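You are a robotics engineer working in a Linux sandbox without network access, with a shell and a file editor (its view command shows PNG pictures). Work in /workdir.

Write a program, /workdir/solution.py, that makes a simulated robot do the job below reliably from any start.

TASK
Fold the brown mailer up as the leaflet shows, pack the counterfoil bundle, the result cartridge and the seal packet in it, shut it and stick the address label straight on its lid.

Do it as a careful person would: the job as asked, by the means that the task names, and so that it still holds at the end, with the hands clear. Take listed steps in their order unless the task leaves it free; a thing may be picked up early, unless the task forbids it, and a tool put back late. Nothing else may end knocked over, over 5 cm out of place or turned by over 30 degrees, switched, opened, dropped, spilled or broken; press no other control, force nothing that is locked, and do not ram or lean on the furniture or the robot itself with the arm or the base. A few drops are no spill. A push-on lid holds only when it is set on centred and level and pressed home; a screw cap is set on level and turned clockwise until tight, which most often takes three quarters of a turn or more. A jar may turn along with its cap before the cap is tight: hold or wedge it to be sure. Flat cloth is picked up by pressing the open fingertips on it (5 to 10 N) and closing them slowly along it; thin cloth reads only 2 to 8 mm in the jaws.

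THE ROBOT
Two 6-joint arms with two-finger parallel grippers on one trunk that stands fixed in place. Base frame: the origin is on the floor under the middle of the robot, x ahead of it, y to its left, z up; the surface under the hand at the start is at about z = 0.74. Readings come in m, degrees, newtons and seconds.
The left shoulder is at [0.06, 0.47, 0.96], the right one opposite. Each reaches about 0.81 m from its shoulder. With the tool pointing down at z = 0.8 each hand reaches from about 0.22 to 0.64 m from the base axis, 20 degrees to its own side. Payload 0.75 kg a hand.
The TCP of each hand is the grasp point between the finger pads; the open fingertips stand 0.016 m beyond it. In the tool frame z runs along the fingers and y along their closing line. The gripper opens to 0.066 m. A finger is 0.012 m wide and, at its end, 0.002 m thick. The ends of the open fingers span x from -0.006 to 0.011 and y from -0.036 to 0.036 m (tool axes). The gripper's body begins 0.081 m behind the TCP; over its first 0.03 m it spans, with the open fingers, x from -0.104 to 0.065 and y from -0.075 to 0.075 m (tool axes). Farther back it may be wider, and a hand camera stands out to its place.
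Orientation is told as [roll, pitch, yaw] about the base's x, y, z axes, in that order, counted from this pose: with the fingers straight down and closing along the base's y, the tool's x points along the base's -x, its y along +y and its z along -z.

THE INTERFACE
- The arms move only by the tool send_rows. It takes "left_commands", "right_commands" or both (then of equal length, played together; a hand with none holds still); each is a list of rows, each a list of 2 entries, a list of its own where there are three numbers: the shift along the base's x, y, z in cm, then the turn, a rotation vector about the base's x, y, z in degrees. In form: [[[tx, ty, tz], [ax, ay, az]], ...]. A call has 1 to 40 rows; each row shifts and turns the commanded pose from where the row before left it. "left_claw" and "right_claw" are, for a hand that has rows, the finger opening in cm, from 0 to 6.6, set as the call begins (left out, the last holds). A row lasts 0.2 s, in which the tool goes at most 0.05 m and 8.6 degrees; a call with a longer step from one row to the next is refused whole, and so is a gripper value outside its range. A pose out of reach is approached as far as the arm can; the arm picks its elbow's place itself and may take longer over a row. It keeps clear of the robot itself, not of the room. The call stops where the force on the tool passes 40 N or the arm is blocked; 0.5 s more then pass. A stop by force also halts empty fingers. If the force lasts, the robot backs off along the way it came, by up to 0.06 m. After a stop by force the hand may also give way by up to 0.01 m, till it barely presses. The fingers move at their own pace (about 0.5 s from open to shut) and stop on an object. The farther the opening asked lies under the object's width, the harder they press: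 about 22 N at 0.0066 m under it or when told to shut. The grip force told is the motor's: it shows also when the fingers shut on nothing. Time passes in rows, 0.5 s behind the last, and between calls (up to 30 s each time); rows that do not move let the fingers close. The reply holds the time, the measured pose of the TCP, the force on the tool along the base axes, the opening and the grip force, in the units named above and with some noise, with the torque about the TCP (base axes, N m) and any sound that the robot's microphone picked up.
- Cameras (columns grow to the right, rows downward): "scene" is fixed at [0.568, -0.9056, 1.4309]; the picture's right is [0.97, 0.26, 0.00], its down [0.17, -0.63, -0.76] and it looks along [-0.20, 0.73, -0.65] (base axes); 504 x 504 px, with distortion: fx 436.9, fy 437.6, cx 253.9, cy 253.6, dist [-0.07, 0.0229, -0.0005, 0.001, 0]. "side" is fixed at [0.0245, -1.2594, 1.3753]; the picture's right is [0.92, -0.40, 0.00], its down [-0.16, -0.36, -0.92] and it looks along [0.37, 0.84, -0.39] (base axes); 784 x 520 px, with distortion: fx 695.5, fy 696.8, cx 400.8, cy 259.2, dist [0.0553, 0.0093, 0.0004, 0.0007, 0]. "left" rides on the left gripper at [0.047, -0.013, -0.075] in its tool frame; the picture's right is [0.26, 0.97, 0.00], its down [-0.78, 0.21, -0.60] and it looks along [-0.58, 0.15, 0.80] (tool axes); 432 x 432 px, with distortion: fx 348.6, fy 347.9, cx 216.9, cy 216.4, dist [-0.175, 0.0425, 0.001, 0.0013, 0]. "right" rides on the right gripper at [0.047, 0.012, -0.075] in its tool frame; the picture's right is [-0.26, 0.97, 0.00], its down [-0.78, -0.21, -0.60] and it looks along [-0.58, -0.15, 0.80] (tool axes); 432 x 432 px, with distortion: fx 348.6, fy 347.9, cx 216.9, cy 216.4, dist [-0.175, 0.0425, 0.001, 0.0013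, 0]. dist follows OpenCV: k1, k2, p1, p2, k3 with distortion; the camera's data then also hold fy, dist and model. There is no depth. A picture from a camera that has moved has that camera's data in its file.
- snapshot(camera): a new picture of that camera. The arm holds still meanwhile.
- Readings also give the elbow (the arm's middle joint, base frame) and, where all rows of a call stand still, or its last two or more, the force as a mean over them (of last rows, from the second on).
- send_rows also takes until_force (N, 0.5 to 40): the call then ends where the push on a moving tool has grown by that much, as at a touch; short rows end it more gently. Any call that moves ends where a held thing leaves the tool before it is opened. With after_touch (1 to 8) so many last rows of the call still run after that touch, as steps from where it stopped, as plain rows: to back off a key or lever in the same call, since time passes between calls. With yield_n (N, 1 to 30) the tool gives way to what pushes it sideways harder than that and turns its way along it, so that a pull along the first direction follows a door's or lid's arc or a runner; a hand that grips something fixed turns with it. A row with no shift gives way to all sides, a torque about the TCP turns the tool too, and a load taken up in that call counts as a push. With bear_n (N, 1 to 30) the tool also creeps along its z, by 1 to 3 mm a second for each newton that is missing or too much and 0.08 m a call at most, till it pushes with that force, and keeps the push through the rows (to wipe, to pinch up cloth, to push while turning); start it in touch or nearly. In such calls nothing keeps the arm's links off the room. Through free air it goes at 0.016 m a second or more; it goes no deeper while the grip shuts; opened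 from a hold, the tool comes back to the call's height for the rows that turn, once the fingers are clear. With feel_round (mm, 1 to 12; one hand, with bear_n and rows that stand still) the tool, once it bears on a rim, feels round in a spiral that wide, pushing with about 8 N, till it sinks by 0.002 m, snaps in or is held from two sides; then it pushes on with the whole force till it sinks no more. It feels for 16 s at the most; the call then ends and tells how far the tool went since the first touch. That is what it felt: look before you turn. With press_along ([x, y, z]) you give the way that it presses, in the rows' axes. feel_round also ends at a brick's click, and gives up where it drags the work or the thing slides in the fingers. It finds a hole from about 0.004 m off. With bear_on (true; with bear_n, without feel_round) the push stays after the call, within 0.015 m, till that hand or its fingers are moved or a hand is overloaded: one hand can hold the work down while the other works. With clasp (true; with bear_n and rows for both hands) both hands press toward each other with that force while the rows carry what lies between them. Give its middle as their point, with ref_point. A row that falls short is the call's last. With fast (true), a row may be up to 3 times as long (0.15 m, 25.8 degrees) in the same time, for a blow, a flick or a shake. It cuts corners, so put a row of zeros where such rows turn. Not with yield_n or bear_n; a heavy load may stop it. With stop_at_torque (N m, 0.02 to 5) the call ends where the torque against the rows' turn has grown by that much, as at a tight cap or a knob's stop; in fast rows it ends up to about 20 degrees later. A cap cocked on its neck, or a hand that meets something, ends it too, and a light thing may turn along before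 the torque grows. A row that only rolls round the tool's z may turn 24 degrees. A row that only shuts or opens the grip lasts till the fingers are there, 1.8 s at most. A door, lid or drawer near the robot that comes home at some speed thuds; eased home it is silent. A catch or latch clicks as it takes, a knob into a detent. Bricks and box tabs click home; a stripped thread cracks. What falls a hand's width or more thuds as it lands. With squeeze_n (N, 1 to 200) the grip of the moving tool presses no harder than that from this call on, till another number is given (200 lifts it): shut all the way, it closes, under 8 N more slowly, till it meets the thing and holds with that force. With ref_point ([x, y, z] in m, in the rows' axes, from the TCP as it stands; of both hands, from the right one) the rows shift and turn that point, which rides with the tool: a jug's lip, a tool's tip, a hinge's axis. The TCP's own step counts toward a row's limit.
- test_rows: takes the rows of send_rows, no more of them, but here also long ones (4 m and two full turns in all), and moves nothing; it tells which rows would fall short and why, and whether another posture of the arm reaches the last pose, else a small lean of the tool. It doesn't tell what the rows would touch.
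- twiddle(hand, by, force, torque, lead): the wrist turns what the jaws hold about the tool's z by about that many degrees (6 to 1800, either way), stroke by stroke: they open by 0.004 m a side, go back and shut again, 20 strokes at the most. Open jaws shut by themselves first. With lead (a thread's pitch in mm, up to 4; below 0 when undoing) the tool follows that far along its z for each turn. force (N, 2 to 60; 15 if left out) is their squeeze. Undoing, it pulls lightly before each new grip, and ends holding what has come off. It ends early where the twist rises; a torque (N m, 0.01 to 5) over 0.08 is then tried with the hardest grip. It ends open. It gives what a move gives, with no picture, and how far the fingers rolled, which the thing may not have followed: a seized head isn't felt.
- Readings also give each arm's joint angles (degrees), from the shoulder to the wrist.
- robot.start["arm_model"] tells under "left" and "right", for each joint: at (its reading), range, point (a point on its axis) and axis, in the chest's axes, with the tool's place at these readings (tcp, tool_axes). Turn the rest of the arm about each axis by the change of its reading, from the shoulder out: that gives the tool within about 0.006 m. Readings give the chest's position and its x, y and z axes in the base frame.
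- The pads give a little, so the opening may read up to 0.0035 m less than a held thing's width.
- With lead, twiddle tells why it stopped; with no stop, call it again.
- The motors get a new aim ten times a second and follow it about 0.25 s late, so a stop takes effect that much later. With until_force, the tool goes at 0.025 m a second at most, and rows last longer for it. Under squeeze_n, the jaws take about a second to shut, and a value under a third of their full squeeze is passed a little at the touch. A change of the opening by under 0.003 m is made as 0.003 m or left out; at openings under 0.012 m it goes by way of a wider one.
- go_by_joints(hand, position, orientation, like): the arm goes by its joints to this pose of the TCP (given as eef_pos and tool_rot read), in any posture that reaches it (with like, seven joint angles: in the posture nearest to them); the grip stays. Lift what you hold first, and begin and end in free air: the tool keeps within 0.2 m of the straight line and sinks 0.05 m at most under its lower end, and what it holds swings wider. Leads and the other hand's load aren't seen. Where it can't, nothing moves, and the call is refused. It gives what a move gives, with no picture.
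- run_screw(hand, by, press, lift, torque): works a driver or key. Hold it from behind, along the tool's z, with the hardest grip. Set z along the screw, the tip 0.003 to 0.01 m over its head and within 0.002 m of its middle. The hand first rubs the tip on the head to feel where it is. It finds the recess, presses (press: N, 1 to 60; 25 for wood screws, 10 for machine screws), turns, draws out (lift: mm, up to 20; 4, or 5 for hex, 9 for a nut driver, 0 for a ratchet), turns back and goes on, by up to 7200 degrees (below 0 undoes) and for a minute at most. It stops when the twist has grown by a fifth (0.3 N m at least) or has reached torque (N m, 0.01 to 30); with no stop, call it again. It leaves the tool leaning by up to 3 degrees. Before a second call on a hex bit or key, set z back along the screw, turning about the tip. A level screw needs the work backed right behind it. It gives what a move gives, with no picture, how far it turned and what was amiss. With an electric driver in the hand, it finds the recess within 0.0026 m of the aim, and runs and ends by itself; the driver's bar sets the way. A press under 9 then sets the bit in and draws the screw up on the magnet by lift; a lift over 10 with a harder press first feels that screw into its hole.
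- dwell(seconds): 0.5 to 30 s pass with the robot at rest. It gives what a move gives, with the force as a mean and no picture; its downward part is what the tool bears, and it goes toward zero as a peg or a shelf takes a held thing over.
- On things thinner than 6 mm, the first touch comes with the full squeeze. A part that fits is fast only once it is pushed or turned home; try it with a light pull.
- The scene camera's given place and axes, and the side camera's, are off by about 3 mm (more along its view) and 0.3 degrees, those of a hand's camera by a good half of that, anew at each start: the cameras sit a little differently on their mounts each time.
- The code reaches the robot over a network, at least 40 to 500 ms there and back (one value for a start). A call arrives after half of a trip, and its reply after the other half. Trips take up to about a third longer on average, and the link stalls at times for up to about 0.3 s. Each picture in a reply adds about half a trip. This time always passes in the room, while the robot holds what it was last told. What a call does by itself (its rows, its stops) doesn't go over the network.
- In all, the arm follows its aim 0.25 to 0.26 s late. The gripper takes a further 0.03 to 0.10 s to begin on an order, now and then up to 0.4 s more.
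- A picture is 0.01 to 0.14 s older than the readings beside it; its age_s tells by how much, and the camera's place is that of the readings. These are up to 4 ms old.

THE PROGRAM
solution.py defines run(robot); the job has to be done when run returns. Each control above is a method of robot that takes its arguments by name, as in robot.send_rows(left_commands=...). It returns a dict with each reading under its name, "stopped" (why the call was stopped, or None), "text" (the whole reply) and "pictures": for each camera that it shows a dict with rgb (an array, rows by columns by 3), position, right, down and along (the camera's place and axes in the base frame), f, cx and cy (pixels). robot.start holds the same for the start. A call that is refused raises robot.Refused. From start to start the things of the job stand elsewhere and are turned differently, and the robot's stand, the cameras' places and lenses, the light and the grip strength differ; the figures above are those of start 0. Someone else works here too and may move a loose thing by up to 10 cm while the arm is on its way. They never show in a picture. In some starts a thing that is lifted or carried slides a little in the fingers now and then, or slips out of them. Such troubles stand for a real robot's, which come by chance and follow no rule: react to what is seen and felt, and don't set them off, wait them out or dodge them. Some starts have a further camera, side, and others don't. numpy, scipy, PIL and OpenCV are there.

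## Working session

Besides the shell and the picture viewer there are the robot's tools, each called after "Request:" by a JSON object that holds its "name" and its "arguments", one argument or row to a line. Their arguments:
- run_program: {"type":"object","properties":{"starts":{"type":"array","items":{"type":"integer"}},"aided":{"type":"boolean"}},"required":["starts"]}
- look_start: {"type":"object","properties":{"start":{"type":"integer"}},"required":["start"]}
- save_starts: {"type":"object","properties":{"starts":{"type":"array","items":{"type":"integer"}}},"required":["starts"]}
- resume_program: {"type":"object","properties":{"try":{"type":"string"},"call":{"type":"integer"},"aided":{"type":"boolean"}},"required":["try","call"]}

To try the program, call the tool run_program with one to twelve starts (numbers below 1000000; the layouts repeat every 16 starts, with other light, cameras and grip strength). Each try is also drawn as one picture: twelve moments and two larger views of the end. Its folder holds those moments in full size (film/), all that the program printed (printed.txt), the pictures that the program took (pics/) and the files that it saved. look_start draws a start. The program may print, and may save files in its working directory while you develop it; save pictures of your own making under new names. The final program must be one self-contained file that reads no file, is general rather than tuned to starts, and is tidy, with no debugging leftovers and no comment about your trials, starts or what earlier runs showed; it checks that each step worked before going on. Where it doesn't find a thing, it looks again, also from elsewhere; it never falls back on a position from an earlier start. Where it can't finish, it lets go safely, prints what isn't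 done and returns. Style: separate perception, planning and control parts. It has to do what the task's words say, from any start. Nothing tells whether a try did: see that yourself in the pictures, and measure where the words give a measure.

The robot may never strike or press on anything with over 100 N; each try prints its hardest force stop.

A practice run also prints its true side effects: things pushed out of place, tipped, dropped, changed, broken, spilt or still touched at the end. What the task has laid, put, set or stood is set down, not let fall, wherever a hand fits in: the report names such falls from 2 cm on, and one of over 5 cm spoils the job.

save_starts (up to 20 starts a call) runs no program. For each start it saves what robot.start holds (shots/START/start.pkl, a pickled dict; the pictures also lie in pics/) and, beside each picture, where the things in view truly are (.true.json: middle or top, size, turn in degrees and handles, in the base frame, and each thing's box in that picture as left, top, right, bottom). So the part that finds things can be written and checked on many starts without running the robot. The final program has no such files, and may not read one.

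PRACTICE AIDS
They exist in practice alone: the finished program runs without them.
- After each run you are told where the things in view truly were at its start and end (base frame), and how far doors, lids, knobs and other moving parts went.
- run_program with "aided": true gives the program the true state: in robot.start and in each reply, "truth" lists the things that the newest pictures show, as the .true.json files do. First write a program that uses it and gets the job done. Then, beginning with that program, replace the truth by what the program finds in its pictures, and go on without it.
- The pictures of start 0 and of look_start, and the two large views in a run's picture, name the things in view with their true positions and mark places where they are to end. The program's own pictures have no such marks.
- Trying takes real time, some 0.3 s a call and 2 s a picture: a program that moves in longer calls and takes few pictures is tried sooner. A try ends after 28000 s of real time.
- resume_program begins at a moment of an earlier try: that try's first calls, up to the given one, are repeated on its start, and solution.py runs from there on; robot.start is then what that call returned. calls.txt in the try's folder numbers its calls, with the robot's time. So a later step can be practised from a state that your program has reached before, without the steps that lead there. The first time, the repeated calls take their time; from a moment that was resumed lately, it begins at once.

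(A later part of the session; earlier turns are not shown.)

```bash
cd /workdir && cat src/2_see.py && cat dev/harness.py dev/x4.py dev/x5.py dev/x6.py dev/lib.py dev/cl.py dev/mock.py dev/show.py
```

```text
# --------------------------------------------------------------------------------------------
# Perception: pictures and edges
# --------------------------------------------------------------------------------------------

CARD_WARMTH = .305      # by how much the card's log(red / blue) exceeds the bench top's


class View:
    """One picture, with its lens and the place from which it was taken."""

    def __init__(self, camera, picture, q=None):
        self.camera, self.q = camera, q
        self.rgb = cv2.GaussianBlur(np.asarray(picture['rgb'], np.float32) + 1, (0, 0), .8)
        self.focal = vec(picture['f'], picture.get('fy', picture['f']))
        self.centre = vec(picture['cx'], picture['cy'])
        self.distortion = np.array(picture.get('dist', [0] * 5), float)
        axes = np.column_stack([picture[name] for name in ('right', 'down', 'along')])
        self.told = ROBOT * Pose(1000 * np.array(picture['position']),
                                 Rotation.from_matrix(axes).as_matrix())
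        self.pose = self.told
        self.light = self.rgb.mean(2)
        self.lit = self.light > .4 * np.percentile(self.light, 80)
        self.warmth = np.log(self.rgb[..., 0] / self.rgb[..., 2])
        self.bench_warmth = 0

    @property
    def brownness(self):
        """Nothing on the bench top and on black, and growing with the light on card."""
        return self.rgb[..., 0] - np.exp(self.bench_warmth) * self.rgb[..., 2]

    def pixels(self, points, pose=None):
        ray = (pose or self.pose).inner(points)
        x, y = np.clip(ray[..., :2] / np.maximum(ray[..., 2:], 1), -1.5, 1.5).T
        k1, k2, p1, p2, k3 = self.distortion
        r = x * x + y * y
        gain = 1 + r * (k1 + r * (k2 + r * k3))
        bent = np.array([x * gain + 2 * p1 * x * y + p2 * (r + 2 * x * x),
                         y * gain + 2 * p2 * x * y + p1 * (r + 2 * y * y)]).T
        return bent * self.focal + self.centre

    def shows(self, pixels, margin=3):
        return ((pixels > margin) & (pixels < vec(*self.light.shape[::-1]) - 1 - margin)).all(-1)

    def normals(self, points, ways, pose=None):
        """The picture's direction to the left of edges, as one walks along them on the picture."""
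        step = unit(self.pixels(points + .1 * ways, pose) - self.pixels(points, pose))
        return np.c_[step[:, 1], -step[:, 0]]

    def from_above(self, image, grid):
        """An image of this view, resampled at a grid of points; zero where they are unseen."""
        return cv2.remap(np.float32(image), np.float32(self.pixels(grid)), None, cv2.INTER_LINEAR)


def sample(image, pixels):
    return map_coordinates(image, [pixels[..., 1], pixels[..., 0]], order=1, mode='nearest')


def steepest_fall(image, pixels, normals, reach, weigh=None):
    """Where along each normal the image falls most steeply, and how steeply."""
    steps = np.arange(-reach - 4, reach + 4.01, .5)
    line = pixels[:, None] + normals[:, None] * steps[:, None]
    fall = -gaussian_filter1d(sample(image, line), 1.5, order=1, axis=1)
    if weigh:
        fall *= weigh(line)
    rows, best = np.arange(len(fall)), 8 + fall[:, 8:-8].argmax(1)
    before, peak, after = (fall[rows, best + k] for k in (-1, 0, 1))
    shift = np.clip(.25 * (before - after) / np.minimum(before + after - 2 * peak, -1e-6), -.5, .5)
    return pixels + normals * (steps[best] + shift)[:, None], peak


def bench_warmth(views):
    """The bench top's log(red / blue) in one camera's pictures of bench and card."""
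    values = np.concatenate([view.warmth[view.lit] for view in views])
    counts = np.sqrt(gaussian_filter1d(np.histogram(values, 200, (-.5, 1.5))[0] * 1., 2))
    apart = round(100 * CARD_WARMTH)
    return np.argmax(counts[:-apart] + counts[apart:]) / 100 - .495


# --------------------------------------------------------------------------------------------
# Perception: the flat blank, and the arms' calibration on it
# --------------------------------------------------------------------------------------------

MAP_CELL = 5
MAP = np.stack(np.meshgrid(np.arange(-750, 750, MAP_CELL), np.arange(-100, 950, MAP_CELL)), -1)
FINGER_RIM = ((11, 7.1, 3), (8.4, 2.5, 15.2), (8.4, 0, 15.2), (-1, 0, 15.2), (-7.5, 0, -18))
Sighting = namedtuple('Sighting', 'view pose weight')   # a camera's pose in the blank's frame


def blank_scores(view, yaws):
    """How well the flat blank matches a picture, for each yaw and each cell of the map."""
    excess = (view.warmth - view.bench_warmth) / CARD_WARMTH
    evidence = np.clip(3 - 6 * abs(excess - 1), -1, 1) * view.lit
    seen = view.from_above(evidence, at_height(MAP, CARD))
    scores = []
    for yaw in yaws:
        shape = np.zeros((131, 131), np.float32)
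        cv2.fillPoly(shape, [np.int32(BLANK @ turn(-yaw * Z)[:2, :2] / MAP_CELL + 65.5)], 1)
        scores.append(cv2.filter2D(seen, -1, 2 * shape - maximum_filter(shape, 9),
                                   borderType=cv2.BORDER_CONSTANT))
    return np.array(scores)


def find_blank(views):
    """The blank's rough pose as each picture has it, or None where no blank shows."""
    yaws = np.arange(0, 360, 5)
    scores = [blank_scores(view, yaws) for view in views]
    total = sum(maximum_filter(score, (3, 9, 9), mode='wrap') + score for score in scores)
    k, row, column = np.unravel_index(total.argmax(), total.shape)
    if total.max() < 3000:
        return None
    near = (abs(wrapped(yaws - yaws[k])) <= 15)[:, None, None] & (norm(MAP - MAP[row, column]) < 90)
    peaks = [np.unravel_index((score * near).argmax(), total.shape) for score in scores]
    return [Pose.flat(*MAP[row, column], yaws[k]) for k, row, column in peaks]


def fit_camera(view, pose, points, ways, image, reaches, firmness, least_fall, weigh=None):
    """Moves a camera's pose till known edges lie on the picture's. Gives the pose, the edge
    points that agree, those that were looked for, and the Jacobian of the first."""
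    for reach in reaches:
        pixels = view.pixels(points, pose)
        shown = np.flatnonzero(view.shows(pixels))
        normals = view.normals(points[shown], ways[shown], pose)
        found, fall = steepest_fall(image, pixels[shown], normals, reach, weigh)
        clear = fall > least_fall

        def misfit(change):
            off = view.pixels(points[shown[clear]], pose.nudged(change)) - found[clear]
            return np.r_[(off * normals[clear]).sum(1), change * firmness]

        change, off, slopes = robust_fit(misfit, np.zeros(6), reach / 8)
        pose = pose.nudged(change)
    agree = abs(off[:-6]) < 1
    return pose, shown[clear][agree], shown, slopes[:-6][agree]


def sight_blank(view, blank, reach):
    """Measures where a picture was taken from, by the flat blank's outline; None if unsure."""
    points, ways = along_edges(at_height(BLANK, CARD), 4)

    def not_into_dark(line):
        light = sample(view.light, line)
        return np.roll(light, -8, 1) > .5 * np.roll(light, 8, 1)

    reaches = [r for r in (30, 20, 12, 6, 4) if r <= reach]
    pose, agree, shown, slopes = fit_camera(view, blank.inverse() * view.pose, points, ways,
                                            view.brownness, reaches, np.repeat((.1, .3), 3), 1.5,
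                                            not_into_dark)
    lit = sample(np.float32(view.lit), view.pixels(points[shown], pose)).sum()
    if len(agree) < max(40, .55 * lit):
        return None
    spread = np.linalg.inv(slopes.T @ slopes / 2 + 1e-6 * np.eye(6)) + np.diag(np.repeat((.3, .004), 3))
    return Sighting(view, pose, np.linalg.cholesky(np.linalg.inv(spread)).T)


def sight_fingers(view):
    """A hand camera's pose in its tool's frame, by the open fingertips; None if unsure."""
    rims = [(np.array(FINGER_RIM) + FULL_OPENING / 2 * Y) * (1, s, 1) for s in (1, -1)]
    edges = [along_edges(rims[0][::-1], 1.2, False), along_edges(rims[1], 1.2, False)]
    points, ways = (np.vstack(part) for part in zip(*edges))
    mount = tcp_pose(view.camera, view.q).inverse() * view.told
    pose, agree, shown, _ = fit_camera(view, mount, points, ways, -np.log(view.light + 30),
                                       (20, 12, 6, 4), np.repeat((.1, 100), 3), .03)
    return pose if len(agree) > .7 * len(shown) else None


class Calibration:
    """How far the arms' joints and feet and the cameras' mounts are off from what is told."""

    def __init__(self):
        self.joints = {hand: np.zeros(6) for hand in SIDE}
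        self.feet = {hand: Pose(ZERO) for hand in SIDE}
        self.mounts = {camera: np.zeros(6) for camera in (*SIDE, 'scene')}
        self.values = np.zeros(40)
        self.mount_shifts = {hand: [] for hand in SIDE}
        self.bench_warmth, self.blanks, self.sightings = {}, [], []

    def tcp(self, hand, q):
        return self.feet[hand] * tcp_pose(hand, q + self.joints[hand])

    def camera_pose(self, view):
        change = self.mounts[view.camera]
        if view.q is None:
            return view.told.nudged(change)
        mount = tcp_pose(view.camera, view.q).inverse() * view.told
        mount = Pose(mount.p + change[:3], mount.R @ turn(change[3:]))
        return self.tcp(view.camera, view.q) * mount

    def see_colours_and_fingers(self, views):
        for view in views:
            if view.camera not in self.bench_warmth:
                same = [other for other in views if other.camera == view.camera]
                self.bench_warmth[view.camera] = bench_warmth(same)
            view.bench_warmth = self.bench_warmth[view.camera]
            if view.q is not None and (mount := sight_fingers(view)):
                told = tcp_pose(view.camera, view.q).inner(view.told.p)
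                self.mount_shifts[view.camera].append(mount.p - told)

    def see_blank(self, views):
        """Refines the calibration by pictures of the flat blank; gives its pose, or None."""
        self.see_colours_and_fingers(views)
        guesses = find_blank(views)
        if not guesses:
            return None
        found = [(sight_blank(view, guess, 20), guess) for view, guess in zip(views, guesses)]
        found = [pair for pair in found if pair[0]]
        if len(found) < 2:
            return None
        self.blanks.append(found[0][1])
        self.sightings.append([sighting for sighting, _ in found])
        for reach in (12, 6):
            self.solve(views)
            self.sightings[-1] = [sighting for view in views
                                  if (sighting := sight_blank(view, self.blanks[-1], reach))]
        self.solve(views)
        return self.blanks[-1] if len(self.sightings[-1]) >= 2 else None

    def solve(self, views):
        def misfit(values):
            self.joints = dict(zip(self.joints, values[:12].reshape(2, 6)))
            self.mounts = dict(zip(self.mounts, values[12:30].reshape(3, 6)))
            self.blanks = [Pose.flat(*row) for row in values[40:].reshape(-1, 3)]
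            self.values = values[:40]
            parts = [offsets / (1.2, 1.2, 1.2, 3, 3, 3) for offsets in self.joints.values()]
            for hand, change in zip(SIDE, values[30:40].reshape(2, 5)):
                foot = Pose(shoulder(hand))
                self.feet[hand] = foot.nudged(np.r_[change, 0]) * foot.inverse()
                parts.append(change / (2.5, 2.5, 2.5, .3, .3))
            for camera, change in self.mounts.items():
                shifts = self.mount_shifts.get(camera)
                parts += [(change[:3] - np.median(shifts, 0)) / .3 if shifts else change[:3] / 3,
                          change[3:] / .25]
            parts += [seen.weight @ (blank * seen.pose).change_to(self.camera_pose(seen.view))
                      for blank, group in zip(self.blanks, self.sightings) for seen in group]
            return np.concatenate(parts)

        start = np.r_[self.values, np.ravel([(*blank.p[:2], blank.yaw) for blank in self.blanks])]
        misfit(robust_fit(misfit, start, 2)[0])
        for view in views:
            view.pose = self.camera_pose(view)



# ---------------- practice harness (never part of the final program)
import pickle, glob, inspect, traceback, zlib
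def log(*a):
    with open('log.txt', 'a') as f: print(*a, file=f)
def ints(v): return ','.join('%d' % round(x) for x in v)
def true_pose(t): return Pose.flat(-1000*t['centre'][1], 1000*t['centre'][0], t['yaw']+90)
class Tape:
    def __init__(s, robot, run=None, n=0):
        s.robot = robot; s.Refused = robot.Refused; s.old = []; s.f = open('tape.pkl', 'wb'); s.n = -1; s.truth = {}; s.seen = {}; s.job = None; s.shift = Pose(ZERO)
        if run and robot.start.get('time', 1) > 0:
            f = open(glob.glob('/workdir/runs/%s*/tape.pkl' % run)[0], 'rb'); s.old = [pickle.load(f) for i in range(n + 1)]
        s.start = s.keep(s.old.pop(0) if s.old else dict(robot.start))
    def keep(s, r):
        pickle.dump(r, s.f); s.f.flush(); s.n += 1
        s.fresh = {t['name'].replace('brown mailer ', ''): t for t in r.get('truth', [])}; s.truth.update(s.fresh); return r
    def true_place(s): return s.shift * true_pose(s.truth['brown mailer'])
    def state(s, tag, hands):
        j = s.job; o = '%d %s' % (s.n, tag); B = s.true_place() if 'brown mailer' in s.truth else j.place
        for h in hands:
            a = j.rig.arms[h]
            o += ' |%s %s e%s F%s w%.0f' % (h[0].upper(), ints(B.inner(a.tips.p)), ints((a.tips.p - a.aim.p) @ B.R), ints(a.force @ B.R), a.opening)
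        now = {''.join(w[0] for w in n.split()): round(t['now']) for n, t in sorted(s.fresh.items()) if 'now' in t}
        if 'brown mailer' in s.truth:
            T = true_pose(s.truth['brown mailer'])
            for n, t in s.fresh.items():
                k = n.split()[1][0] + 'w' if n.endswith(' ear') else 0
                if k and k not in now: u = (ROBOT.R @ t['axis']) @ T.R; u *= np.sign(u[2] + 1e-9); now[k] = round(angle_of(u[1] * (1 if k == 'bw' else -1), u[2])) % 180
            now.update(box=ints((*B.p[:2], B.yaw)), tilt=s.truth['brown mailer']['tilt'])
        ch = {k: v for k, v in now.items() if (s.seen.get(k) != v if k == 'box' else abs(s.seen.get(k, 0) - v) > (0 if k in ('fw', 'bw') else 1))}
        log(o, '|', ' '.join('%s=%s' % kv for kv in ch.items())); s.seen.update(ch)
    def __getattr__(s, name):
        def call(**k):
            if len(s.old) == 1: open('log.txt', 'w'); s.seen = {}
            r = s.keep(s.old.pop(0) if s.old else getattr(s.robot, name)(**k))
            if name in ('send_rows', 'dwell') and s.job:
                f = inspect.currentframe().f_back
                while f.f_code.co_name in ('move', 'go', 'both', 'grip', 'wait', '<lambda>'): f = f.f_back
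                for a in s.job.rig.arms.values(): a.read(r)
                s.state(f.f_code.co_name[:9], [h for h in SIDE if h + '_commands' in k])
                extra = [l[:110] for l in r['text'].split('\n') if not l.startswith(('time', 'left_', 'right_', 'chest', 'left joints', 'right joints', 'stops so'))]
                if extra: log('   !!', extra)
            return r
        return call
def practice(cls, old=None, n=0):
    def wrap(f):
        def run(robot):
            tape = Tape(robot, old, n); job = tape.job = cls(tape); view = job.rig.view
            def saving(camera):
                v = view(camera); pickle.dump(dict(n=tape.n, camera=camera, q=v.q, pose=(v.pose.p, v.pose.R), warmth=v.bench_warmth, place=(*job.place.p[:2], job.place.yaw), shift=tape.shift.p, truth=dict(tape.truth), fresh=set(tape.fresh), angles=dict(getattr(job, 'angles', {})),
                    tips={h: (a.tips.p, a.tips.R, a.opening) for h, a in job.rig.arms.items()}), open('view%03d.pkl' % tape.n, 'wb')); return v
            job.rig.view = saving
            try: f(job, tape)
            except Exception: log(traceback.format_exc()[-330:]); job.rig.view('scene')
        return run
    return wrap
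def aided_begin(job, tape):
    for h in SIDE: job.rig.anchor(h)
    C = job.rig.calibration
    job.place = C.see_blank(job.look_round(SURVEY_LOOKS + CALIBRATION_LOOKS) + [job.rig.view('scene')])
    tape.shift = Pose(job.place.p - true_pose(tape.truth['brown mailer']).p); log('shift', tape.shift.p.round(1), len(C.sightings[0]))
    def locate(): job.place = tape.true_place(); job.angles = {n: t['now'] for n, t in tape.truth.items() if 'now' in t}
    job.locate = locate
def flat(job,tape):
    V=job.rig.view
    aided_begin(job,tape); job.both(lambda h:Aim((150*SIDE[h],0,130),hand_axes(h,12))); job.slide_to(Pose.flat(0,403,0))
    job.raise_front(); job.slide_to(Pose.flat(0,375,0)); V('scene')
    job.hold_base('right',70,20); V('left'); job.fold_back_ear('left')
    job.hold_base('left',70,4,42); V('right'); job.fold_back_ear('right')
    for h in ('right','left'):
        job.hold_base(OTHER[h],30,45); V(h); job.fold_front_ear(h); V(h); job.loosen_side(h)
def boxed(job,tape):
    flat(job,tape); V=job.rig.view
    job.raise_back(); V('right'); V('scene'); job.roll_side('right'); V('right'); V('scene')
    job.locate(); job.hold_wall('right',20); job.let_go('left'); V('left'); V('scene'); job.roll_side('left'); V('left'); V('scene')
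    job.let_go('right')
@practice(Folder,'052_start3',156)
def run(job,tape):
    boxed(job,tape); V=job.rig.view
    for ang,pt,d in (((10,-10,170),(70,0,40),260),((30,0,90),(60,0,60),300),((60,0,90),(60,0,120),280),((85,0,90),(60,40,220),260),((85,0,20),(60,110,160),260),((10,-20,20),(90,0,100),300),((0,10,30),(90,-40,30),380)):
        job.both(lambda h:looking_at(h,vec(*pt)*(SIDE[h],1,1),hand_axes(h,*ang),d),66,rest=1); V('left'); V('right')
    V('scene')
import glob,pickle,sys,json,time
exec(''.join(open(f).read() for f in sorted(glob.glob('/workdir/src/*.py'))))
exec(open('/workdir/dev/view.py').read())
np.set_printoptions(precision=2,suppress=True,linewidth=200)
def q_of(r,h): return joint_angles(h,ROBOT*Pose(1000*np.array(r[h+'_eef_pos']),Rotation.from_euler('xyz',r[h+'_tool_rot'],degrees=True).as_matrix()@np.diag([-1.,1,-1])))
def old_views(d):
    S=[pickle.load(open(f,'rb')) for f in sorted(glob.glob(d+'/shot*.pkl'))]; V=[]
    for s in S:
        v=View(s['cam'],s,q_of(s['r'],s['cam']) if s['cam'] in SIDE else None); v.tag=s['tag']; v.truth=s['truth']; v.raw=s['rgb']; v.r=s['r']; V.append(v)
    return V
def true_pose(t): return Pose.flat(-1000*t['centre'][1],1000*t['centre'][0],t['yaw']+90)
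def run_dir(run): return glob.glob('/workdir/runs/%s*'%run)[0]
def tape_of(run):
    f=open(run_dir(run)+'/tape.pkl','rb'); T=[]
    while True:
        try: T.append(pickle.load(f))
        except EOFError: return T
def views_of(run,only=None):
    T=tape_of(run); V=[]
    for f in sorted(glob.glob(run_dir(run)+'/view*.pkl')):
        d=pickle.load(open(f,'rb'))
        if only and d['n'] not in only: continue
        p=T[d['n']]['pictures'][d['camera']]; v=View(d['camera'],p,d['q']); v.raw=np.asarray(p['rgb']); v.d=d; v.n=d['n']; v.pose=Pose(*d['pose']); v.bench_warmth=d['warmth']; V.append(v)
    return V
exec(open('/workdir/dev/lib.py').read())
_s=open('/workdir/dev/coll.py').read(); exec(_s[_s.index('def frustum'):_s.index('def clear')]); exec(_s[_s.index('from scipy.spatial import cKD'):])
def clear(a,w,ang,skip=0,lim=8,ignore=()):
    out=[]; Fr=panel_poses(ang)
    for k,P in cloud(a.p,a.R,w,skip).items():
        if P[:,2].min()<lim: out.append((P[:,2].min(),k,'table'))
        for n,pn in PANELS.items():
            if n in ignore and k[0]=='f': continue
            Q=Fr[n].inner(P); Q=Q[abs(Q[:,2])<lim+1.5]
            if len(Q):
                d=polydist(Q,pn.outline).min()
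                if d<lim: out.append((d,k,''.join(w[0] for w in n.split())))
    return sorted(out)
def show(c): return ' '.join('%s/%s:%.0f'%(k,n,d) for d,k,n in c)
def qs(h,a,place=Pose.flat(0,403,0)):
    q=joint_angles(h,place*a*TIPS.inverse()); return None if q is None else q.round().astype(int)
def A(**k):
    names={''.join(w[0] for w in n.split()):n for n in PANELS}; return {names[a]:v for a,v in k.items()}
import sys,os,pickle,json,glob,runpy,copy
exec(open('/workdir/dev/coll.py').read())
os.makedirs('/workdir/tmp/mock',exist_ok=True); os.chdir('/workdir/tmp/mock'); os.system('rm -f *')
DQ={'left':vec(0.19,-0.84,0.7,0.63,-1.2,1.48),'right':vec(1.16,0.68,-0.63,-3.88,0.93,-0.57)}
class Robot:
    class Refused(Exception): pass
    def __init__(s,n=3):
        s.start=pickle.load(open('/workdir/shots/%d/start.pkl'%n,'rb')); s.T=[t for f in glob.glob('/workdir/shots/%d/pics/*.true.json'%n) for t in json.load(open(f))['things']]
        for t in s.T:
            if t['name']=='brown mailer': pass
            if 'now' in t: t['now']=10
        s.start['truth']=s.T; s.t=0; s.n=0
        s.p={h:np.array(s.start[h+'_eef_pos']) for h in SIDE}; s.R={h:rpy(s.start[h+'_tool_rot']) for h in SIDE}; s.w={h:.066 for h in SIDE}
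    def reply(s):
        r={k:v for k,v in s.start.items() if k!='pictures'}; s.t+=.8; s.n+=1; r.update(text='',stopped=None,time=s.t); r['text']='time'
        for h in SIDE: r.update({h+'_eef_pos':s.p[h],h+'_tool_rot':Rot.from_matrix(s.R[h]@R0).as_euler('xyz',degrees=True),h+'_grip_width':s.w[h]})
        return r
    def send_rows(s,**k):
        for h in SIDE: s.w[h]=k.get(h+'_claw',s.w[h]*100)/100
        d=99
        for i in range(max(len(k.get(h+'_commands',[])) for h in SIDE)):
            for h in SIDE:
                if h+'_commands' not in k: continue
                a,b=k[h+'_commands'][i]
                assert np.linalg.norm(a)<=5 and np.linalg.norm(b)<=8.6,(a,b)
                q0=ik(h,s.p[h],s.R[h]); s.p[h]=s.p[h]+np.array(a)/100; s.R[h]=from_rv(b)@s.R[h]; q=ik(h,s.p[h],s.R[h])
                if abs(q-q0).max()>22: print('fast joint',s.n,h,q0.round(),q.round())
            if i%2==0 and np.linalg.norm(s.p['left']-s.p['right'])<.25:
                T={h:fk(h,ik(h,s.p[h],s.R[h])+DQ[h]) for h in SIDE}; G2=[((p+R@vec(.004,0,.016))*1000,R,s.w[h]*1000) for h,(p,R) in T.items()]; e=apart(*G2)
                if e<d: d=e; worst=G2
        for h in SIDE:
            if h+'_commands' in k:
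                p,R=fk(h,ik(h,s.p[h],s.R[h])+DQ[h]); P=np.vstack(list(cloud((p+R@vec(.004,0,.016))*1000,R,s.w[h]*1000).values())); c=np.hypot(np.maximum(P[:,0]-172,0),np.maximum(P[:,2]-815,0)).min()
                if c<30: print('near platform',s.n,h,round(c))
        if d<10: print('hands near',s.n,round(d),*nearest(*worst))
        s.t+=.2*max(len(k.get(h+'_commands',[])) for h in SIDE)
        return s.reply()
    def go_by_joints(s,hand,position,orientation,**k): s.p[hand]=np.array(position); s.R[hand]=rpy(orientation); return s.reply()
    def dwell(s,seconds): s.t+=seconds; return s.reply()
    def snapshot(s,camera): s.n+=1; return {'pictures':{camera:s.start['pictures'][camera]},'truth':s.T}
r=Robot(int((sys.argv+[3])[1])); G={}; exec(open('/workdir/solution.py').read(),G); G['JOINT_STIFFNESS'][:]=1e12; G['sag_and_friction']=lambda q:(0*q,0*q)
def see(s,v): s.joints=DQ; s.sightings=[[]]; return G['true_pose']([t for t in r.T if t['name']=='brown mailer'][0])
_slide=G['Folder'].slide_to
def slide(s,goal):
    t=[t for t in r.T if t['name']=='brown mailer']; rise=s.rise; n=[0]
    def count():
        rise(); n[0]+=1
        if n[0]==2:
            for u in t: u['centre'][:2]=[goal.p[1]/1000,-goal.p[0]/1000]; u['yaw']=goal.yaw-90
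            s.rig.wait(1)
    s.rise=count; _slide(s,goal); s.rise=rise
G['Folder'].slide_to=slide
G['Calibration'].see_blank=see; G['run'](r); print('mock ok',r.n,'calls',round(r.t),'s'); os.system('tail -3 log.txt | grep -v ^[0-9]')
exec(open('/workdir/dev/lib.py').read())
run=sys.argv[1]; lo,hi=(list(map(int,sys.argv[2:4]))+[9999])[:2]
V=views_of(run,range(lo,hi+1)); ims=[]
for v in V:
    im=bright(v.raw); cv2.putText(im,'%d %s'%(v.n,v.camera),(5,20),0,.6,(0,255,0),2); ims.append(im)
n=min(len(ims),4 if len(ims)>6 or len(ims)==4 else 3); s=380 if n>3 else 432
tile(ims,n,size=(s,s))
```

Request:
{"name": "resume_program", "arguments": {
  "try": "052_start3",
  "call": 156,
  "aided": true
}}

```text
start 3: the program ran to its end; ended at 433 s after 83 calls; force stops 0; side effects: none; picture: runs/053_start3/film.png
truly, at the start (base frame, m): brown mailer middle [0.337, -0.001, 0.741], turned -89.0 degrees; counterfoil bundle middle [0.413, 0.277, 0.748], turned 15.0 degrees; brown mailer inside top [0.341, -0.001, 0.743], turned -89.0 degrees; result cartridge middle [0.472, 0.382, 0.748], turned -10.0 degrees; seal packet middle [0.528, 0.241, 0.748], turned 38.0 degrees; address label middle [0.43, -0.353, 0.815], turned -99.0 degrees; brown mailer left inner wall middle [0.334, 0.191, 0.741], turned to -0.0 degrees (shut 90.0, open 0.0); brown mailer right front ear middle [0.255, -0.11, 0.741], turned to -0.0 degrees (shut 90.0, open 0.0); brown mailer front wall middle [0.253, -0.002, 0.741], turned to -0.0 degrees (shut 90.0, open 0.0); brown mailer right outer wall middle [0.338, -0.122, 0.741], turned to -0.0 degrees (shut 90.0, open 0.0); brown mailer left wall top middle [0.335, 0.156, 0.741], turned to -0.0 degrees (shut 90.0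, open 0.0); brown mailer right wall top middle [0.338, -0.158, 0.741], turned to -0.0 degrees (shut 90.0, open 0.0); brown mailer right inner wall middle [0.339, -0.193, 0.741], turned to -0.0 degrees (shut 90.0, open 0.0); brown mailer right back ear middle [0.42, -0.108, 0.741], turned to 0.0 degrees (shut 90.0, open 0.0); brown mailer left outer wall middle [0.335, 0.12, 0.741], turned to -0.0 degrees (shut 90.0, open 0.0); brown mailer left back ear middle [0.418, 0.107, 0.741], turned to 0.0 degrees (shut 90.0, open 0.0)
truly, at the end (base frame, m): brown mailer middle [0.385, -0.007, 0.741], turned -86.0 degrees; counterfoil bundle middle [0.411, 0.281, 0.748], turned 16.0 degrees; brown mailer inside top [0.389, -0.006, 0.743], turned -86.0 degrees; result cartridge middle [0.472, 0.382, 0.748], turned -10.0 degrees; seal packet middle [0.528, 0.241, 0.748], turned 38.0 degrees; address label middle [0.43, -0.353, 0.815], turned -99.0 degrees; brown mailer right lid wing middle [0.449, -0.103, 0.856], turned to 0.0 degrees (shut 90.0, open 0.0); brown mailer right wall top middle [0.394, -0.138, 0.793], turned to 39.9 degrees (shut 90.0, open 0.0); brown mailer right inner wall middle [0.392, -0.11, 0.811], turned to 66.0 degrees (shut 90.0, open 0.0); brown mailer left lid wing middle [0.436, 0.098, 0.856], turned to 0.1 degrees (shut 90.0, open 0.0); brown mailer left wall top middle [0.38, 0.078, 0.807], turned to 81.0 degrees (shut 90.0, open 0.0); brown mailer right outer wall middle [0.393, -0.117, 0.766], turned to 48.1 degrees (shut 90.0, open 0.0); brown mailer right back ear middle [0.421, -0.09, 0.774], turned to 88.8 degrees (shut 90.0, open 0.0); brown mailer left outer wall middle [0.379, 0.082, 0.774], turned to 89.6 degrees (shut 90.0, open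 0.0); brown mailer left front ear middle [0.35, 0.076, 0.773], turned to 89.4 degrees (shut 90.0, open 0.0); brown mailer left inner wall middle [0.38, 0.075, 0.776], turned to 98.3 degrees (shut 90.0, open 0.0)
truly, parts that move: brown mailer left inner wall turns from 90 (shut) to 0 (open) degrees: -0 at the start, -0 to 111.7 on the way, 98.3 at the end; brown mailer right front ear turns from 90 (shut) to 0 (open) degrees: -0 at the start, -27.8 to 172 on the way, 89.6 at the end; brown mailer front wall turns from 90 (shut) to 0 (open) degrees: -0 at the start, -0.1 to 148.3 on the way, 83.3 at the end; brown mailer right outer wall turns from 90 (shut) to 0 (open) degrees: -0 at the start, -0 to 90.6 on the way, 48.1 at the end; brown mailer left wall top turns from 90 (shut) to 0 (open) degrees: -0 at the start, -0 to 93.1 on the way, 81 at the end; brown mailer right wall top turns from 90 (shut) to 0 (open) degrees: -0 at the start, -0 to 71.9 on the way, 39.9 at the end; brown mailer right inner wall turns from 90 (shut) to 0 (open) degrees: -0 at the start, -0 to 111.8 on the way, 66 at the end; brown mailer right back ear turns from 90 (shut) to 0 (open) degrees: 0 at the start, 0 to 172 on the way, 88.8 at the end
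```

```bash
cd /workdir && ./lg | cut -c1-170 | grep -v -e bend_ear -e lift_edge; python3 dev/show.py 053 157 225
```

```text
157 roll_side |R 215,-17,46 e0,-2,0 F2,-3,2 w16 | bw=82 lbe=88 lfe=90 liw=4 low=24 lwt=11 riw=9 rwt=6 fw=80 box=2,379,2
158 roll_side |R 81,-9,116 e2,0,0 F4,-3,1 w16 | rfe=89 riw=15 rwt=12 box=2,378,1
159 roll_side |R 70,-8,91 e0,1,2 F3,-4,2 w56 | rbe=90 riw=25 row=90 rwt=27
160 roll_side |R 65,-8,77 e0,1,2 F2,-4,4 w64 | rbe=92 rfe=92 rwt=41
161 roll_side |R 64,-11,57 e0,0,0 F0,0,3 w64 | rbe=89 rfe=89 rwt=64
162 roll_side |R 65,-8,48 e1,0,1 F4,-4,4 w59 | riw=33 rwt=70
163 roll_side |R 66,-7,43 e0,1,2 F3,-3,3 w48 | riw=46 bw=83 fw=81
164 roll_side |R 71,-7,38 e-1,2,3 F4,-2,3 w39 | riw=62 rwt=72 box=1,378,1
165 roll_side |R 75,-8,35 e-1,1,2 F3,-3,4 w31 | lbe=90 riw=74 box=0,378,1
166 roll_side |R 78,-8,31 e-1,1,2 F3,-2,3 w24 | riw=87
167 roll_side |R 77,-10,23 e-1,-1,1 F4,-4,2 w29 | 
168 roll_side |R 74,-9,11 e-1,0,2 F4,-3,3 w35 | 
169 roll_side |R 85,-8,10 e1,4,1 F-8,7,-5 w8 | riw=111 rwt=69 bw=85 box=-4,381,1
170 roll_side |R 85,-8,12 e-2,1,1 F-9,6,-4 w8 | box=0,378,1
171 roll_side |R 85,-8,10 e0,-1,-1 F-7,4,0 w8 | box=1,377,1
172 roll_side |R 85,-8,10 e0,-1,-1 F-3,1,4 w8 | box=2,376,1
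173 roll_side |R 85,-8,10 e0,-2,-1 F-9,6,11 w8 | 
174 roll_side |R 85,-8,10 e0,-2,-1 F-10,7,17 w8 | lbe=88
175 roll_side |R 87,-12,3 e4,-6,-8 F-5,2,12 w13 | box=4,375,1
176 roll_side |R 84,-11,9 e2,-3,-2 F-1,1,-1 w12 | box=5,376,2
177 roll_side |R 84,-10,10 e2,-2,-1 F-2,1,-4 w20 | riw=109 rwt=65 box=5,377,2
178 roll_side |R 81,-13,92 e1,0,2 F-1,1,-3 w40 | lbe=86 riw=66 row=51 rwt=40 box=6,379,3
179 roll_side |R 85,-11,77 e0,-1,1 F-1,1,1 w0 | riw=70 box=5,379,3
180 roll_side |R 84,-11,69 e-1,-1,1 F-2,0,10 w0 | rfe=93 riw=75 row=49 rwt=44
181 roll_side |R 83,-11,69 e-1,-1,1 F-1,1,15 w0 | fw=82
182 roll_side |R 85,-22,108 e1,-2,0 F-3,3,-2 w0 | rfe=89 riw=66 rwt=40 bw=86
185 hold_wall |R 76,11,69 e-9,2,21 F8,-12,24 w29 | lbe=84 rbe=96 rfe=106 riw=70 row=51 rwt=50 fw=83 box=5,385,6
186 hold_wall |R 64,14,73 e-21,4,25 F-2,-1,18 w0 | rfe=108 riw=82 rwt=38
187 hold_wall |R 64,14,73 e-21,4,25 F-3,-1,26 w0 | riw=85 row=53 rwt=35
188 let_go |L -88,26,48 e-2,-5,2 F-4,-3,0 w2 | rbe=99 riw=87 rwt=32 box=5,386,6
189 let_go |L -88,26,49 e-2,-5,2 F0,0,0 w26 | rfe=110
190 let_go |L -173,-29,131 e-1,-1,1 F5,4,-2 w26 | rbe=101
193 roll_side |L -216,-17,44 e-2,-2,-2 F-3,-2,2 w16 | fw=84
194 roll_side |L -81,-9,115 e-2,0,-1 F-5,-4,1 w16 | liw=10 lwt=20 rbe=103
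195 roll_side |L -69,-9,91 e0,0,2 F-4,-2,3 w56 | liw=16 low=90 lwt=35
196 roll_side |L -64,-8,77 e1,1,2 F-3,-2,4 w63 | lbe=90 lwt=49
197 roll_side |L -63,-8,58 e0,1,1 F-2,-2,3 w63 | lwt=71
198 roll_side |L -65,-8,48 e-1,1,1 F-4,-3,3 w58 | lwt=84 rbe=105 rfe=112
199 roll_side |L -67,-8,42 e0,2,2 F-5,-4,4 w50 | liw=21 lwt=92
200 roll_side |L -71,-7,38 e0,2,3 F-5,-2,3 w39 | liw=37 rbe=107 box=6,386,6
201 roll_side |L -75,-8,35 e0,2,2 F-4,-2,3 w32 | liw=51 rbe=109 rfe=115 box=7,386,6
202 roll_side |L -78,-9,33 e1,1,3 F-4,-2,4 w25 | liw=62
203 roll_side |L -77,-11,24 e1,-1,2 F-4,-3,3 w29 | liw=64
204 roll_side |L -74,-11,10 e1,-1,1 F-4,-3,4 w35 | 
205 roll_side |L -85,-10,9 e-2,1,0 F8,5,-4 w8 | liw=111 lwt=69 rbe=118 rfe=122 riw=89 row=56 fw=85 bw=87 box=10,388,6
206 roll_side |L -85,-9,11 e5,0,0 F16,8,-9 w8 | rbe=120 rwt=30 box=10,387,7
207 roll_side |L -85,-10,11 e4,-2,0 F15,6,0 w8 | rfe=124 box=10,386,7
208 roll_side |L -86,-10,10 e4,-3,-1 F13,6,0 w8 | box=10,385,7
209 roll_side |L -86,-10,10 e4,-3,-1 F15,8,8 w8 | 
210 roll_side |L -86,-10,10 e4,-3,-1 F13,6,12 w8 | 
211 roll_side |L -88,-12,3 e-1,-9,-8 F11,3,6 w14 | liw=104 lwt=76 box=8,383,8
212 roll_side |L -86,-11,7 e1,-8,-4 F4,0,-4 w12 | rbe=122
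213 roll_side |L -87,-11,8 e1,-8,-3 F-1,0,-1 w20 | liw=102
214 roll_side |L -88,-4,91 e-1,0,1 F1,0,-4 w40 | 
215 roll_side |L -86,-7,79 e-2,3,3 F-4,0,7 w0 | rbe=120
216 roll_side |L -88,-8,68 e-4,2,0 F-3,0,7 w0 | 
217 roll_side |L -87,-7,68 e-4,3,0 F-4,-1,15 w0 | liw=98 lwt=81 rfe=122
   !! ['heard: click']
218 roll_side |L -83,-21,109 e0,-1,1 F1,0,-3 w0 | rbe=122 rfe=124
221 let_go |R 61,13,72 e-21,4,24 F-2,-3,19 w0 | 
222 let_go |R 70,13,70 e-16,7,22 F-1,-1,19 w26 | rbe=129 rfe=129 riw=77 rwt=42 fw=86 box=4,386,8
223 let_go |R 170,-20,130 e2,1,0 F-4,4,-2 w26 | riw=66 rwt=40 fw=88 box=11,386,4
224 run |L -146,70,163 e-3,1,0 F5,5,0 w66 |R 127,87,161 e1,-1,-2 F3,-5,-1 w66 | rbe=89
227 run |L -249,-52,123 e-1,1,-1 F3,3,-2 w66 |R 247,-21,124 e0,-2,0 F-1,5,-2 w66 | rfe=90 row=48
230 run |L -237,-48,82 e-1,1,-1 F1,1,2 w66 |R 233,-15,83 e0,1,0 F-1,-4,3 w66 | 
233 run |L -190,-2,121 e-1,1,-1 F-1,-3,3 w66 |R 183,24,121 e2,1,-1 F1,-3,3 w66 | 
236 run |L -180,-15,156 e0,1,-2 F1,3,-6 w66 |R 174,9,157 e0,0,-1 F0,4,-5 w66 | 
 - start.push)))
                         ^^^^^^^^^^^^^^^^^^^^^^^^^^^^^^^^^^^^^^^^^^^
  File "solution.py", line 619, in row
    q = self.reach(aim)
  File "solution.py", line 595, in reach
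    raise Failure(f'the {self.hand} hand cannot reach {tips.p.round()}')
<run_path>.Failure: the left hand cannot reach [-128.  264.  176.]
```

View /workdir/tmp/a.png

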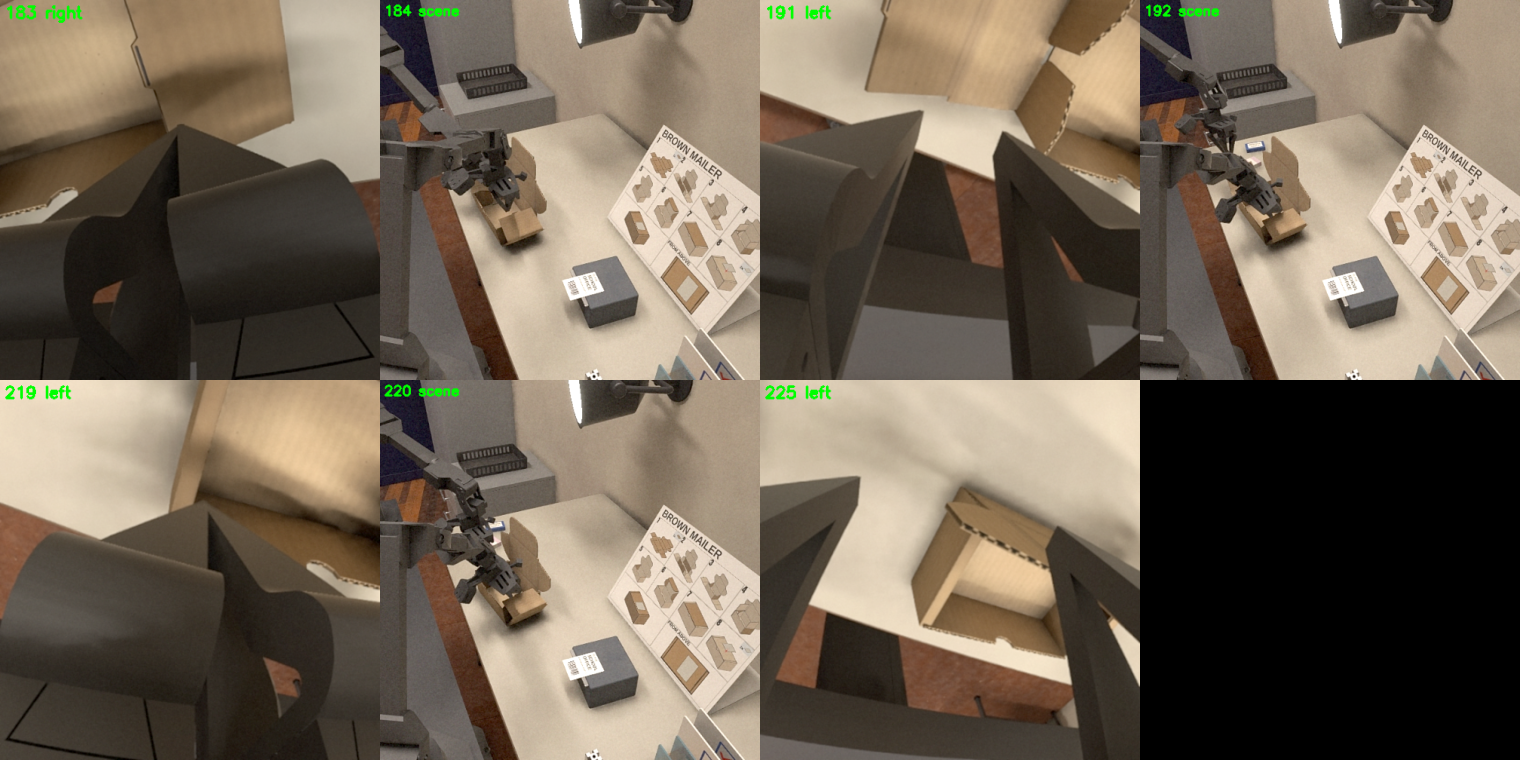

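```bash
cd /workdir && cat runs/052*/log.txt | cut -c1-170 | grep -v '| $' | grep -v -e bend_ear -e lift_edge | tail -75
```

```text
3 look_roun |L -285,-55,264 e-1,-1,0 F3,5,1 w66 |R 280,-64,263 e0,1,0 F-3,4,2 w66 | box=1,337,1
shift [3.6 1.1 0. ] 15
25 flat |L -151,1,129 e-1,-1,-1 F5,5,-2 w66 |R 150,-2,130 e0,-1,0 F-4,4,-2 w66 | box=5,338,1
29 slide_to |L -93,10,5 e2,-8,1 F-7,-8,13 w12 |R 95,10,5 e0,-6,1 F6,-8,12 w12 | box=0,401,0
30 rise |L -96,15,126 e-2,0,1 F1,0,-3 w12 |R 97,15,124 e1,1,-1 F-1,1,-3 w12 | box=0,403,0
47 raise_fro |L -50,-1,46 e-5,-3,-7 F1,-3,9 w36 | fw=137 lfe=-2 rfe=-2
48 raise_fro |L -50,2,44 e-5,-3,-7 F-5,-8,13 w35 | fw=142 lfe=-9 rfe=-9
49 raise_fro |L -50,3,41 e-5,-4,-7 F-8,-9,17 w35 | fw=145 lfe=-17 rfe=-17 box=0,404,0
wall 146.06708968962835
50 raise_fro | fw=148 lfe=-28 rfe=-28
51 raise_fro |L -48,-61,56 e-3,0,-3 F-6,-2,1 w36 | fw=89 lfe=-13
53 rise |L -44,-61,126 e1,-1,1 F0,0,1 w36 |R 0,59,127 e0,1,2 F-2,2,-2 w60 | rfe=-13 box=0,403,0
56 slide_to |L -100,4,5 e-5,3,1 F4,6,0 w12 |R 99,6,5 e4,5,1 F-3,7,1 w12 | fw=88 box=1,379,0
57 rise |L -96,-1,124 e0,-3,-1 F1,1,-5 w12 |R 95,1,125 e0,-1,0 F-1,1,-4 w12 | box=1,378,0
94 fold_fron |R 129,-62,21 e0,-1,-1 F-1,0,1 w60 | box=1,382,0
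95 fold_fron |R 125,-9,20 e0,-4,-2 F4,-5,1 w60 | fw=90 rfe=24
96 fold_fron |R 106,-1,16 e6,2,-2 F7,-4,2 w20 | fw=92 rfe=79
97 fold_fron |R 147,-59,29 e0,-1,1 F-4,3,-3 w20 | fw=89 rfe=38
99 fold_fron |R 84,-51,27 e4,0,-1 F5,-4,1 w66 | fw=92 rfe=106
100 fold_fron |R 73,-42,27 e4,0,-1 F6,-3,2 w36 | fw=83 rfe=123
101 fold_fron |R 65,-43,28 e4,2,0 F2,-1,1 w22 | fw=87 rfe=145
102 fold_fron |R 60,-48,28 e3,2,0 F6,-2,6 w6 | fw=92 rfe=172
103 fold_fron |R 60,-47,27 e3,1,-1 F5,-3,3 w30 | fw=86 rfe=148
104 fold_fron |R 59,-45,125 e2,2,0 F-1,1,-3 w30 | fw=83 rfe=89
112 loosen_si |R 91,9,130 e1,0,0 F4,-5,0 w66 | riw=18 row=61 rwt=14 box=1,383,0
113 loosen_si |R 207,8,145 e2,-1,1 F0,1,-3 w66 | riw=9
114 rise |L -32,41,126 e-2,-2,1 F1,1,-4 w50 |R 206,9,143 e1,0,-1 F0,0,2 w66 | row=26 rwt=6
120 fold_fron |L -125,-8,20 e0,-4,-1 F-4,-5,2 w60 | fw=88 lfe=22
121 fold_fron |L -105,0,16 e-5,1,-2 F-6,-4,1 w20 | fw=91 lfe=81
122 fold_fron |L -147,-58,28 e0,-1,0 F4,4,-4 w20 | fw=89 lfe=39
124 fold_fron |L -83,-49,27 e-3,1,-1 F-6,-4,2 w66 | fw=93 lfe=108
125 fold_fron |L -74,-39,27 e-5,2,-1 F-6,-4,1 w36 | fw=83 lfe=122
126 fold_fron |L -65,-41,27 e-4,3,-1 F-6,-4,1 w23 | fw=88 lfe=144
127 fold_fron |L -62,-47,27 e-5,3,-1 F-6,-2,4 w6 | fw=92 lfe=172 box=1,384,0
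128 fold_fron |L -59,-47,28 e-2,0,0 F-5,-3,1 w30 | fw=85 lfe=150
129 fold_fron |L -59,-48,125 e-2,-1,0 F1,0,-4 w30 | fw=80 lfe=90
137 loosen_si |L -91,10,130 e-1,0,1 F-5,-5,1 w66 | liw=12 low=59 lwt=24
138 loosen_si |L -207,10,143 e-2,0,-1 F1,0,-4 w66 | liw=4
139 rise |L -206,11,144 e-1,1,0 F0,1,2 w66 |R 30,43,127 e0,-1,2 F0,2,-4 w50 | low=25 lwt=11
143 raise_bac |L -87,35,37 e-1,-3,-1 F3,2,0 w2 |R 85,34,37 e0,-2,-1 F-5,4,6 w2 | bw=43 box=2,379,1
144 raise_bac |L -86,35,38 e0,-3,-1 F-1,0,-4 w2 |R 85,34,37 e1,-2,-1 F1,0,6 w2 | bw=42
148 raise_bac |L -86,60,54 e-1,-1,0 F8,8,1 w2 |R 84,28,34 e0,-3,-1 F3,-3,15 w2 | rbe=91 bw=49 box=2,378,1
149 raise_bac |L -86,53,55 e-1,-1,1 F5,5,4 w2 |R 84,23,28 e0,-4,-3 F3,-4,14 w2 | bw=57
150 raise_bac |L -86,44,55 e-1,-1,2 F5,3,8 w2 |R 85,18,21 e1,-5,-5 F2,-3,11 w2 | bw=66
152 raise_bac |R 86,19,23 e1,-2,-3 F0,-1,1 w16 | rbe=89 box=2,378,2
154 raise_bac |L -86,33,51 e-1,1,4 F5,3,12 w2 | bw=80
157 roll_side |R 215,-23,46 e0,-2,0 F2,-3,3 w16 | bw=81 box=2,379,2
158 roll_side |R 82,-14,115 e3,0,-1 F3,-5,1 w16 | riw=15 rwt=12 box=2,378,1
159 roll_side |R 70,-13,90 e0,1,1 F4,-3,4 w56 | riw=25 row=90 rwt=28
160 roll_side |R 65,-14,77 e0,1,2 F2,-2,3 w63 | rbe=92 rfe=92 rwt=41 bw=82
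161 roll_side |R 64,-16,57 e0,0,1 F0,-1,4 w63 | rbe=89 rfe=89 rwt=64
162 roll_side |R 65,-13,47 e1,0,0 F3,-4,4 w59 | riw=27 rwt=76
163 roll_side |R 66,-12,42 e0,1,2 F4,-4,3 w50 | rfe=93 riw=35 rwt=81 fw=81
164 roll_side |R 71,-12,37 e0,2,2 F3,-4,3 w39 | riw=50 rwt=83 bw=83 box=1,378,1
165 roll_side |R 75,-12,35 e0,1,2 F3,-2,2 w30 | riw=63 fw=82
166 roll_side |R 78,-13,31 e-1,0,1 F3,-2,3 w26 | rfe=89 riw=73 box=0,378,1
167 roll_side |R 77,-15,22 e-2,-1,0 F4,-3,2 w29 | rwt=85
169 roll_side |R 85,-13,10 e1,3,1 F-7,5,-1 w8 | lbe=91 riw=111 rwt=69 bw=85 box=-4,381,1
170 roll_side |R 84,-14,12 e-2,1,1 F-9,5,-1 w8 | lbe=89 box=0,379,1
171 roll_side |R 84,-13,11 e0,0,0 F-7,5,1 w8 | box=2,377,1
172 roll_side |R 85,-13,10 e1,-1,-1 F-5,2,4 w8 | bw=86 box=2,376,1
175 roll_side |R 87,-17,3 e4,-6,-8 F-8,4,12 w13 | lbe=87 riw=109 rwt=71 box=4,376,1
176 roll_side |R 85,-16,9 e4,-3,-2 F-1,1,-3 w12 | box=5,376,2
180 roll_side |R 85,-17,68 e1,-1,0 F5,-5,10 w0 | riw=100 rwt=79 fw=83 box=5,377,2
181 roll_side |R 85,-17,68 e1,-1,0 F4,-3,16 w0 | fw=88
   !! ['heard: click']
```

```bash
cd /workdir
python3 dev/show.py 053 225 240
```

```text
(no output)
```

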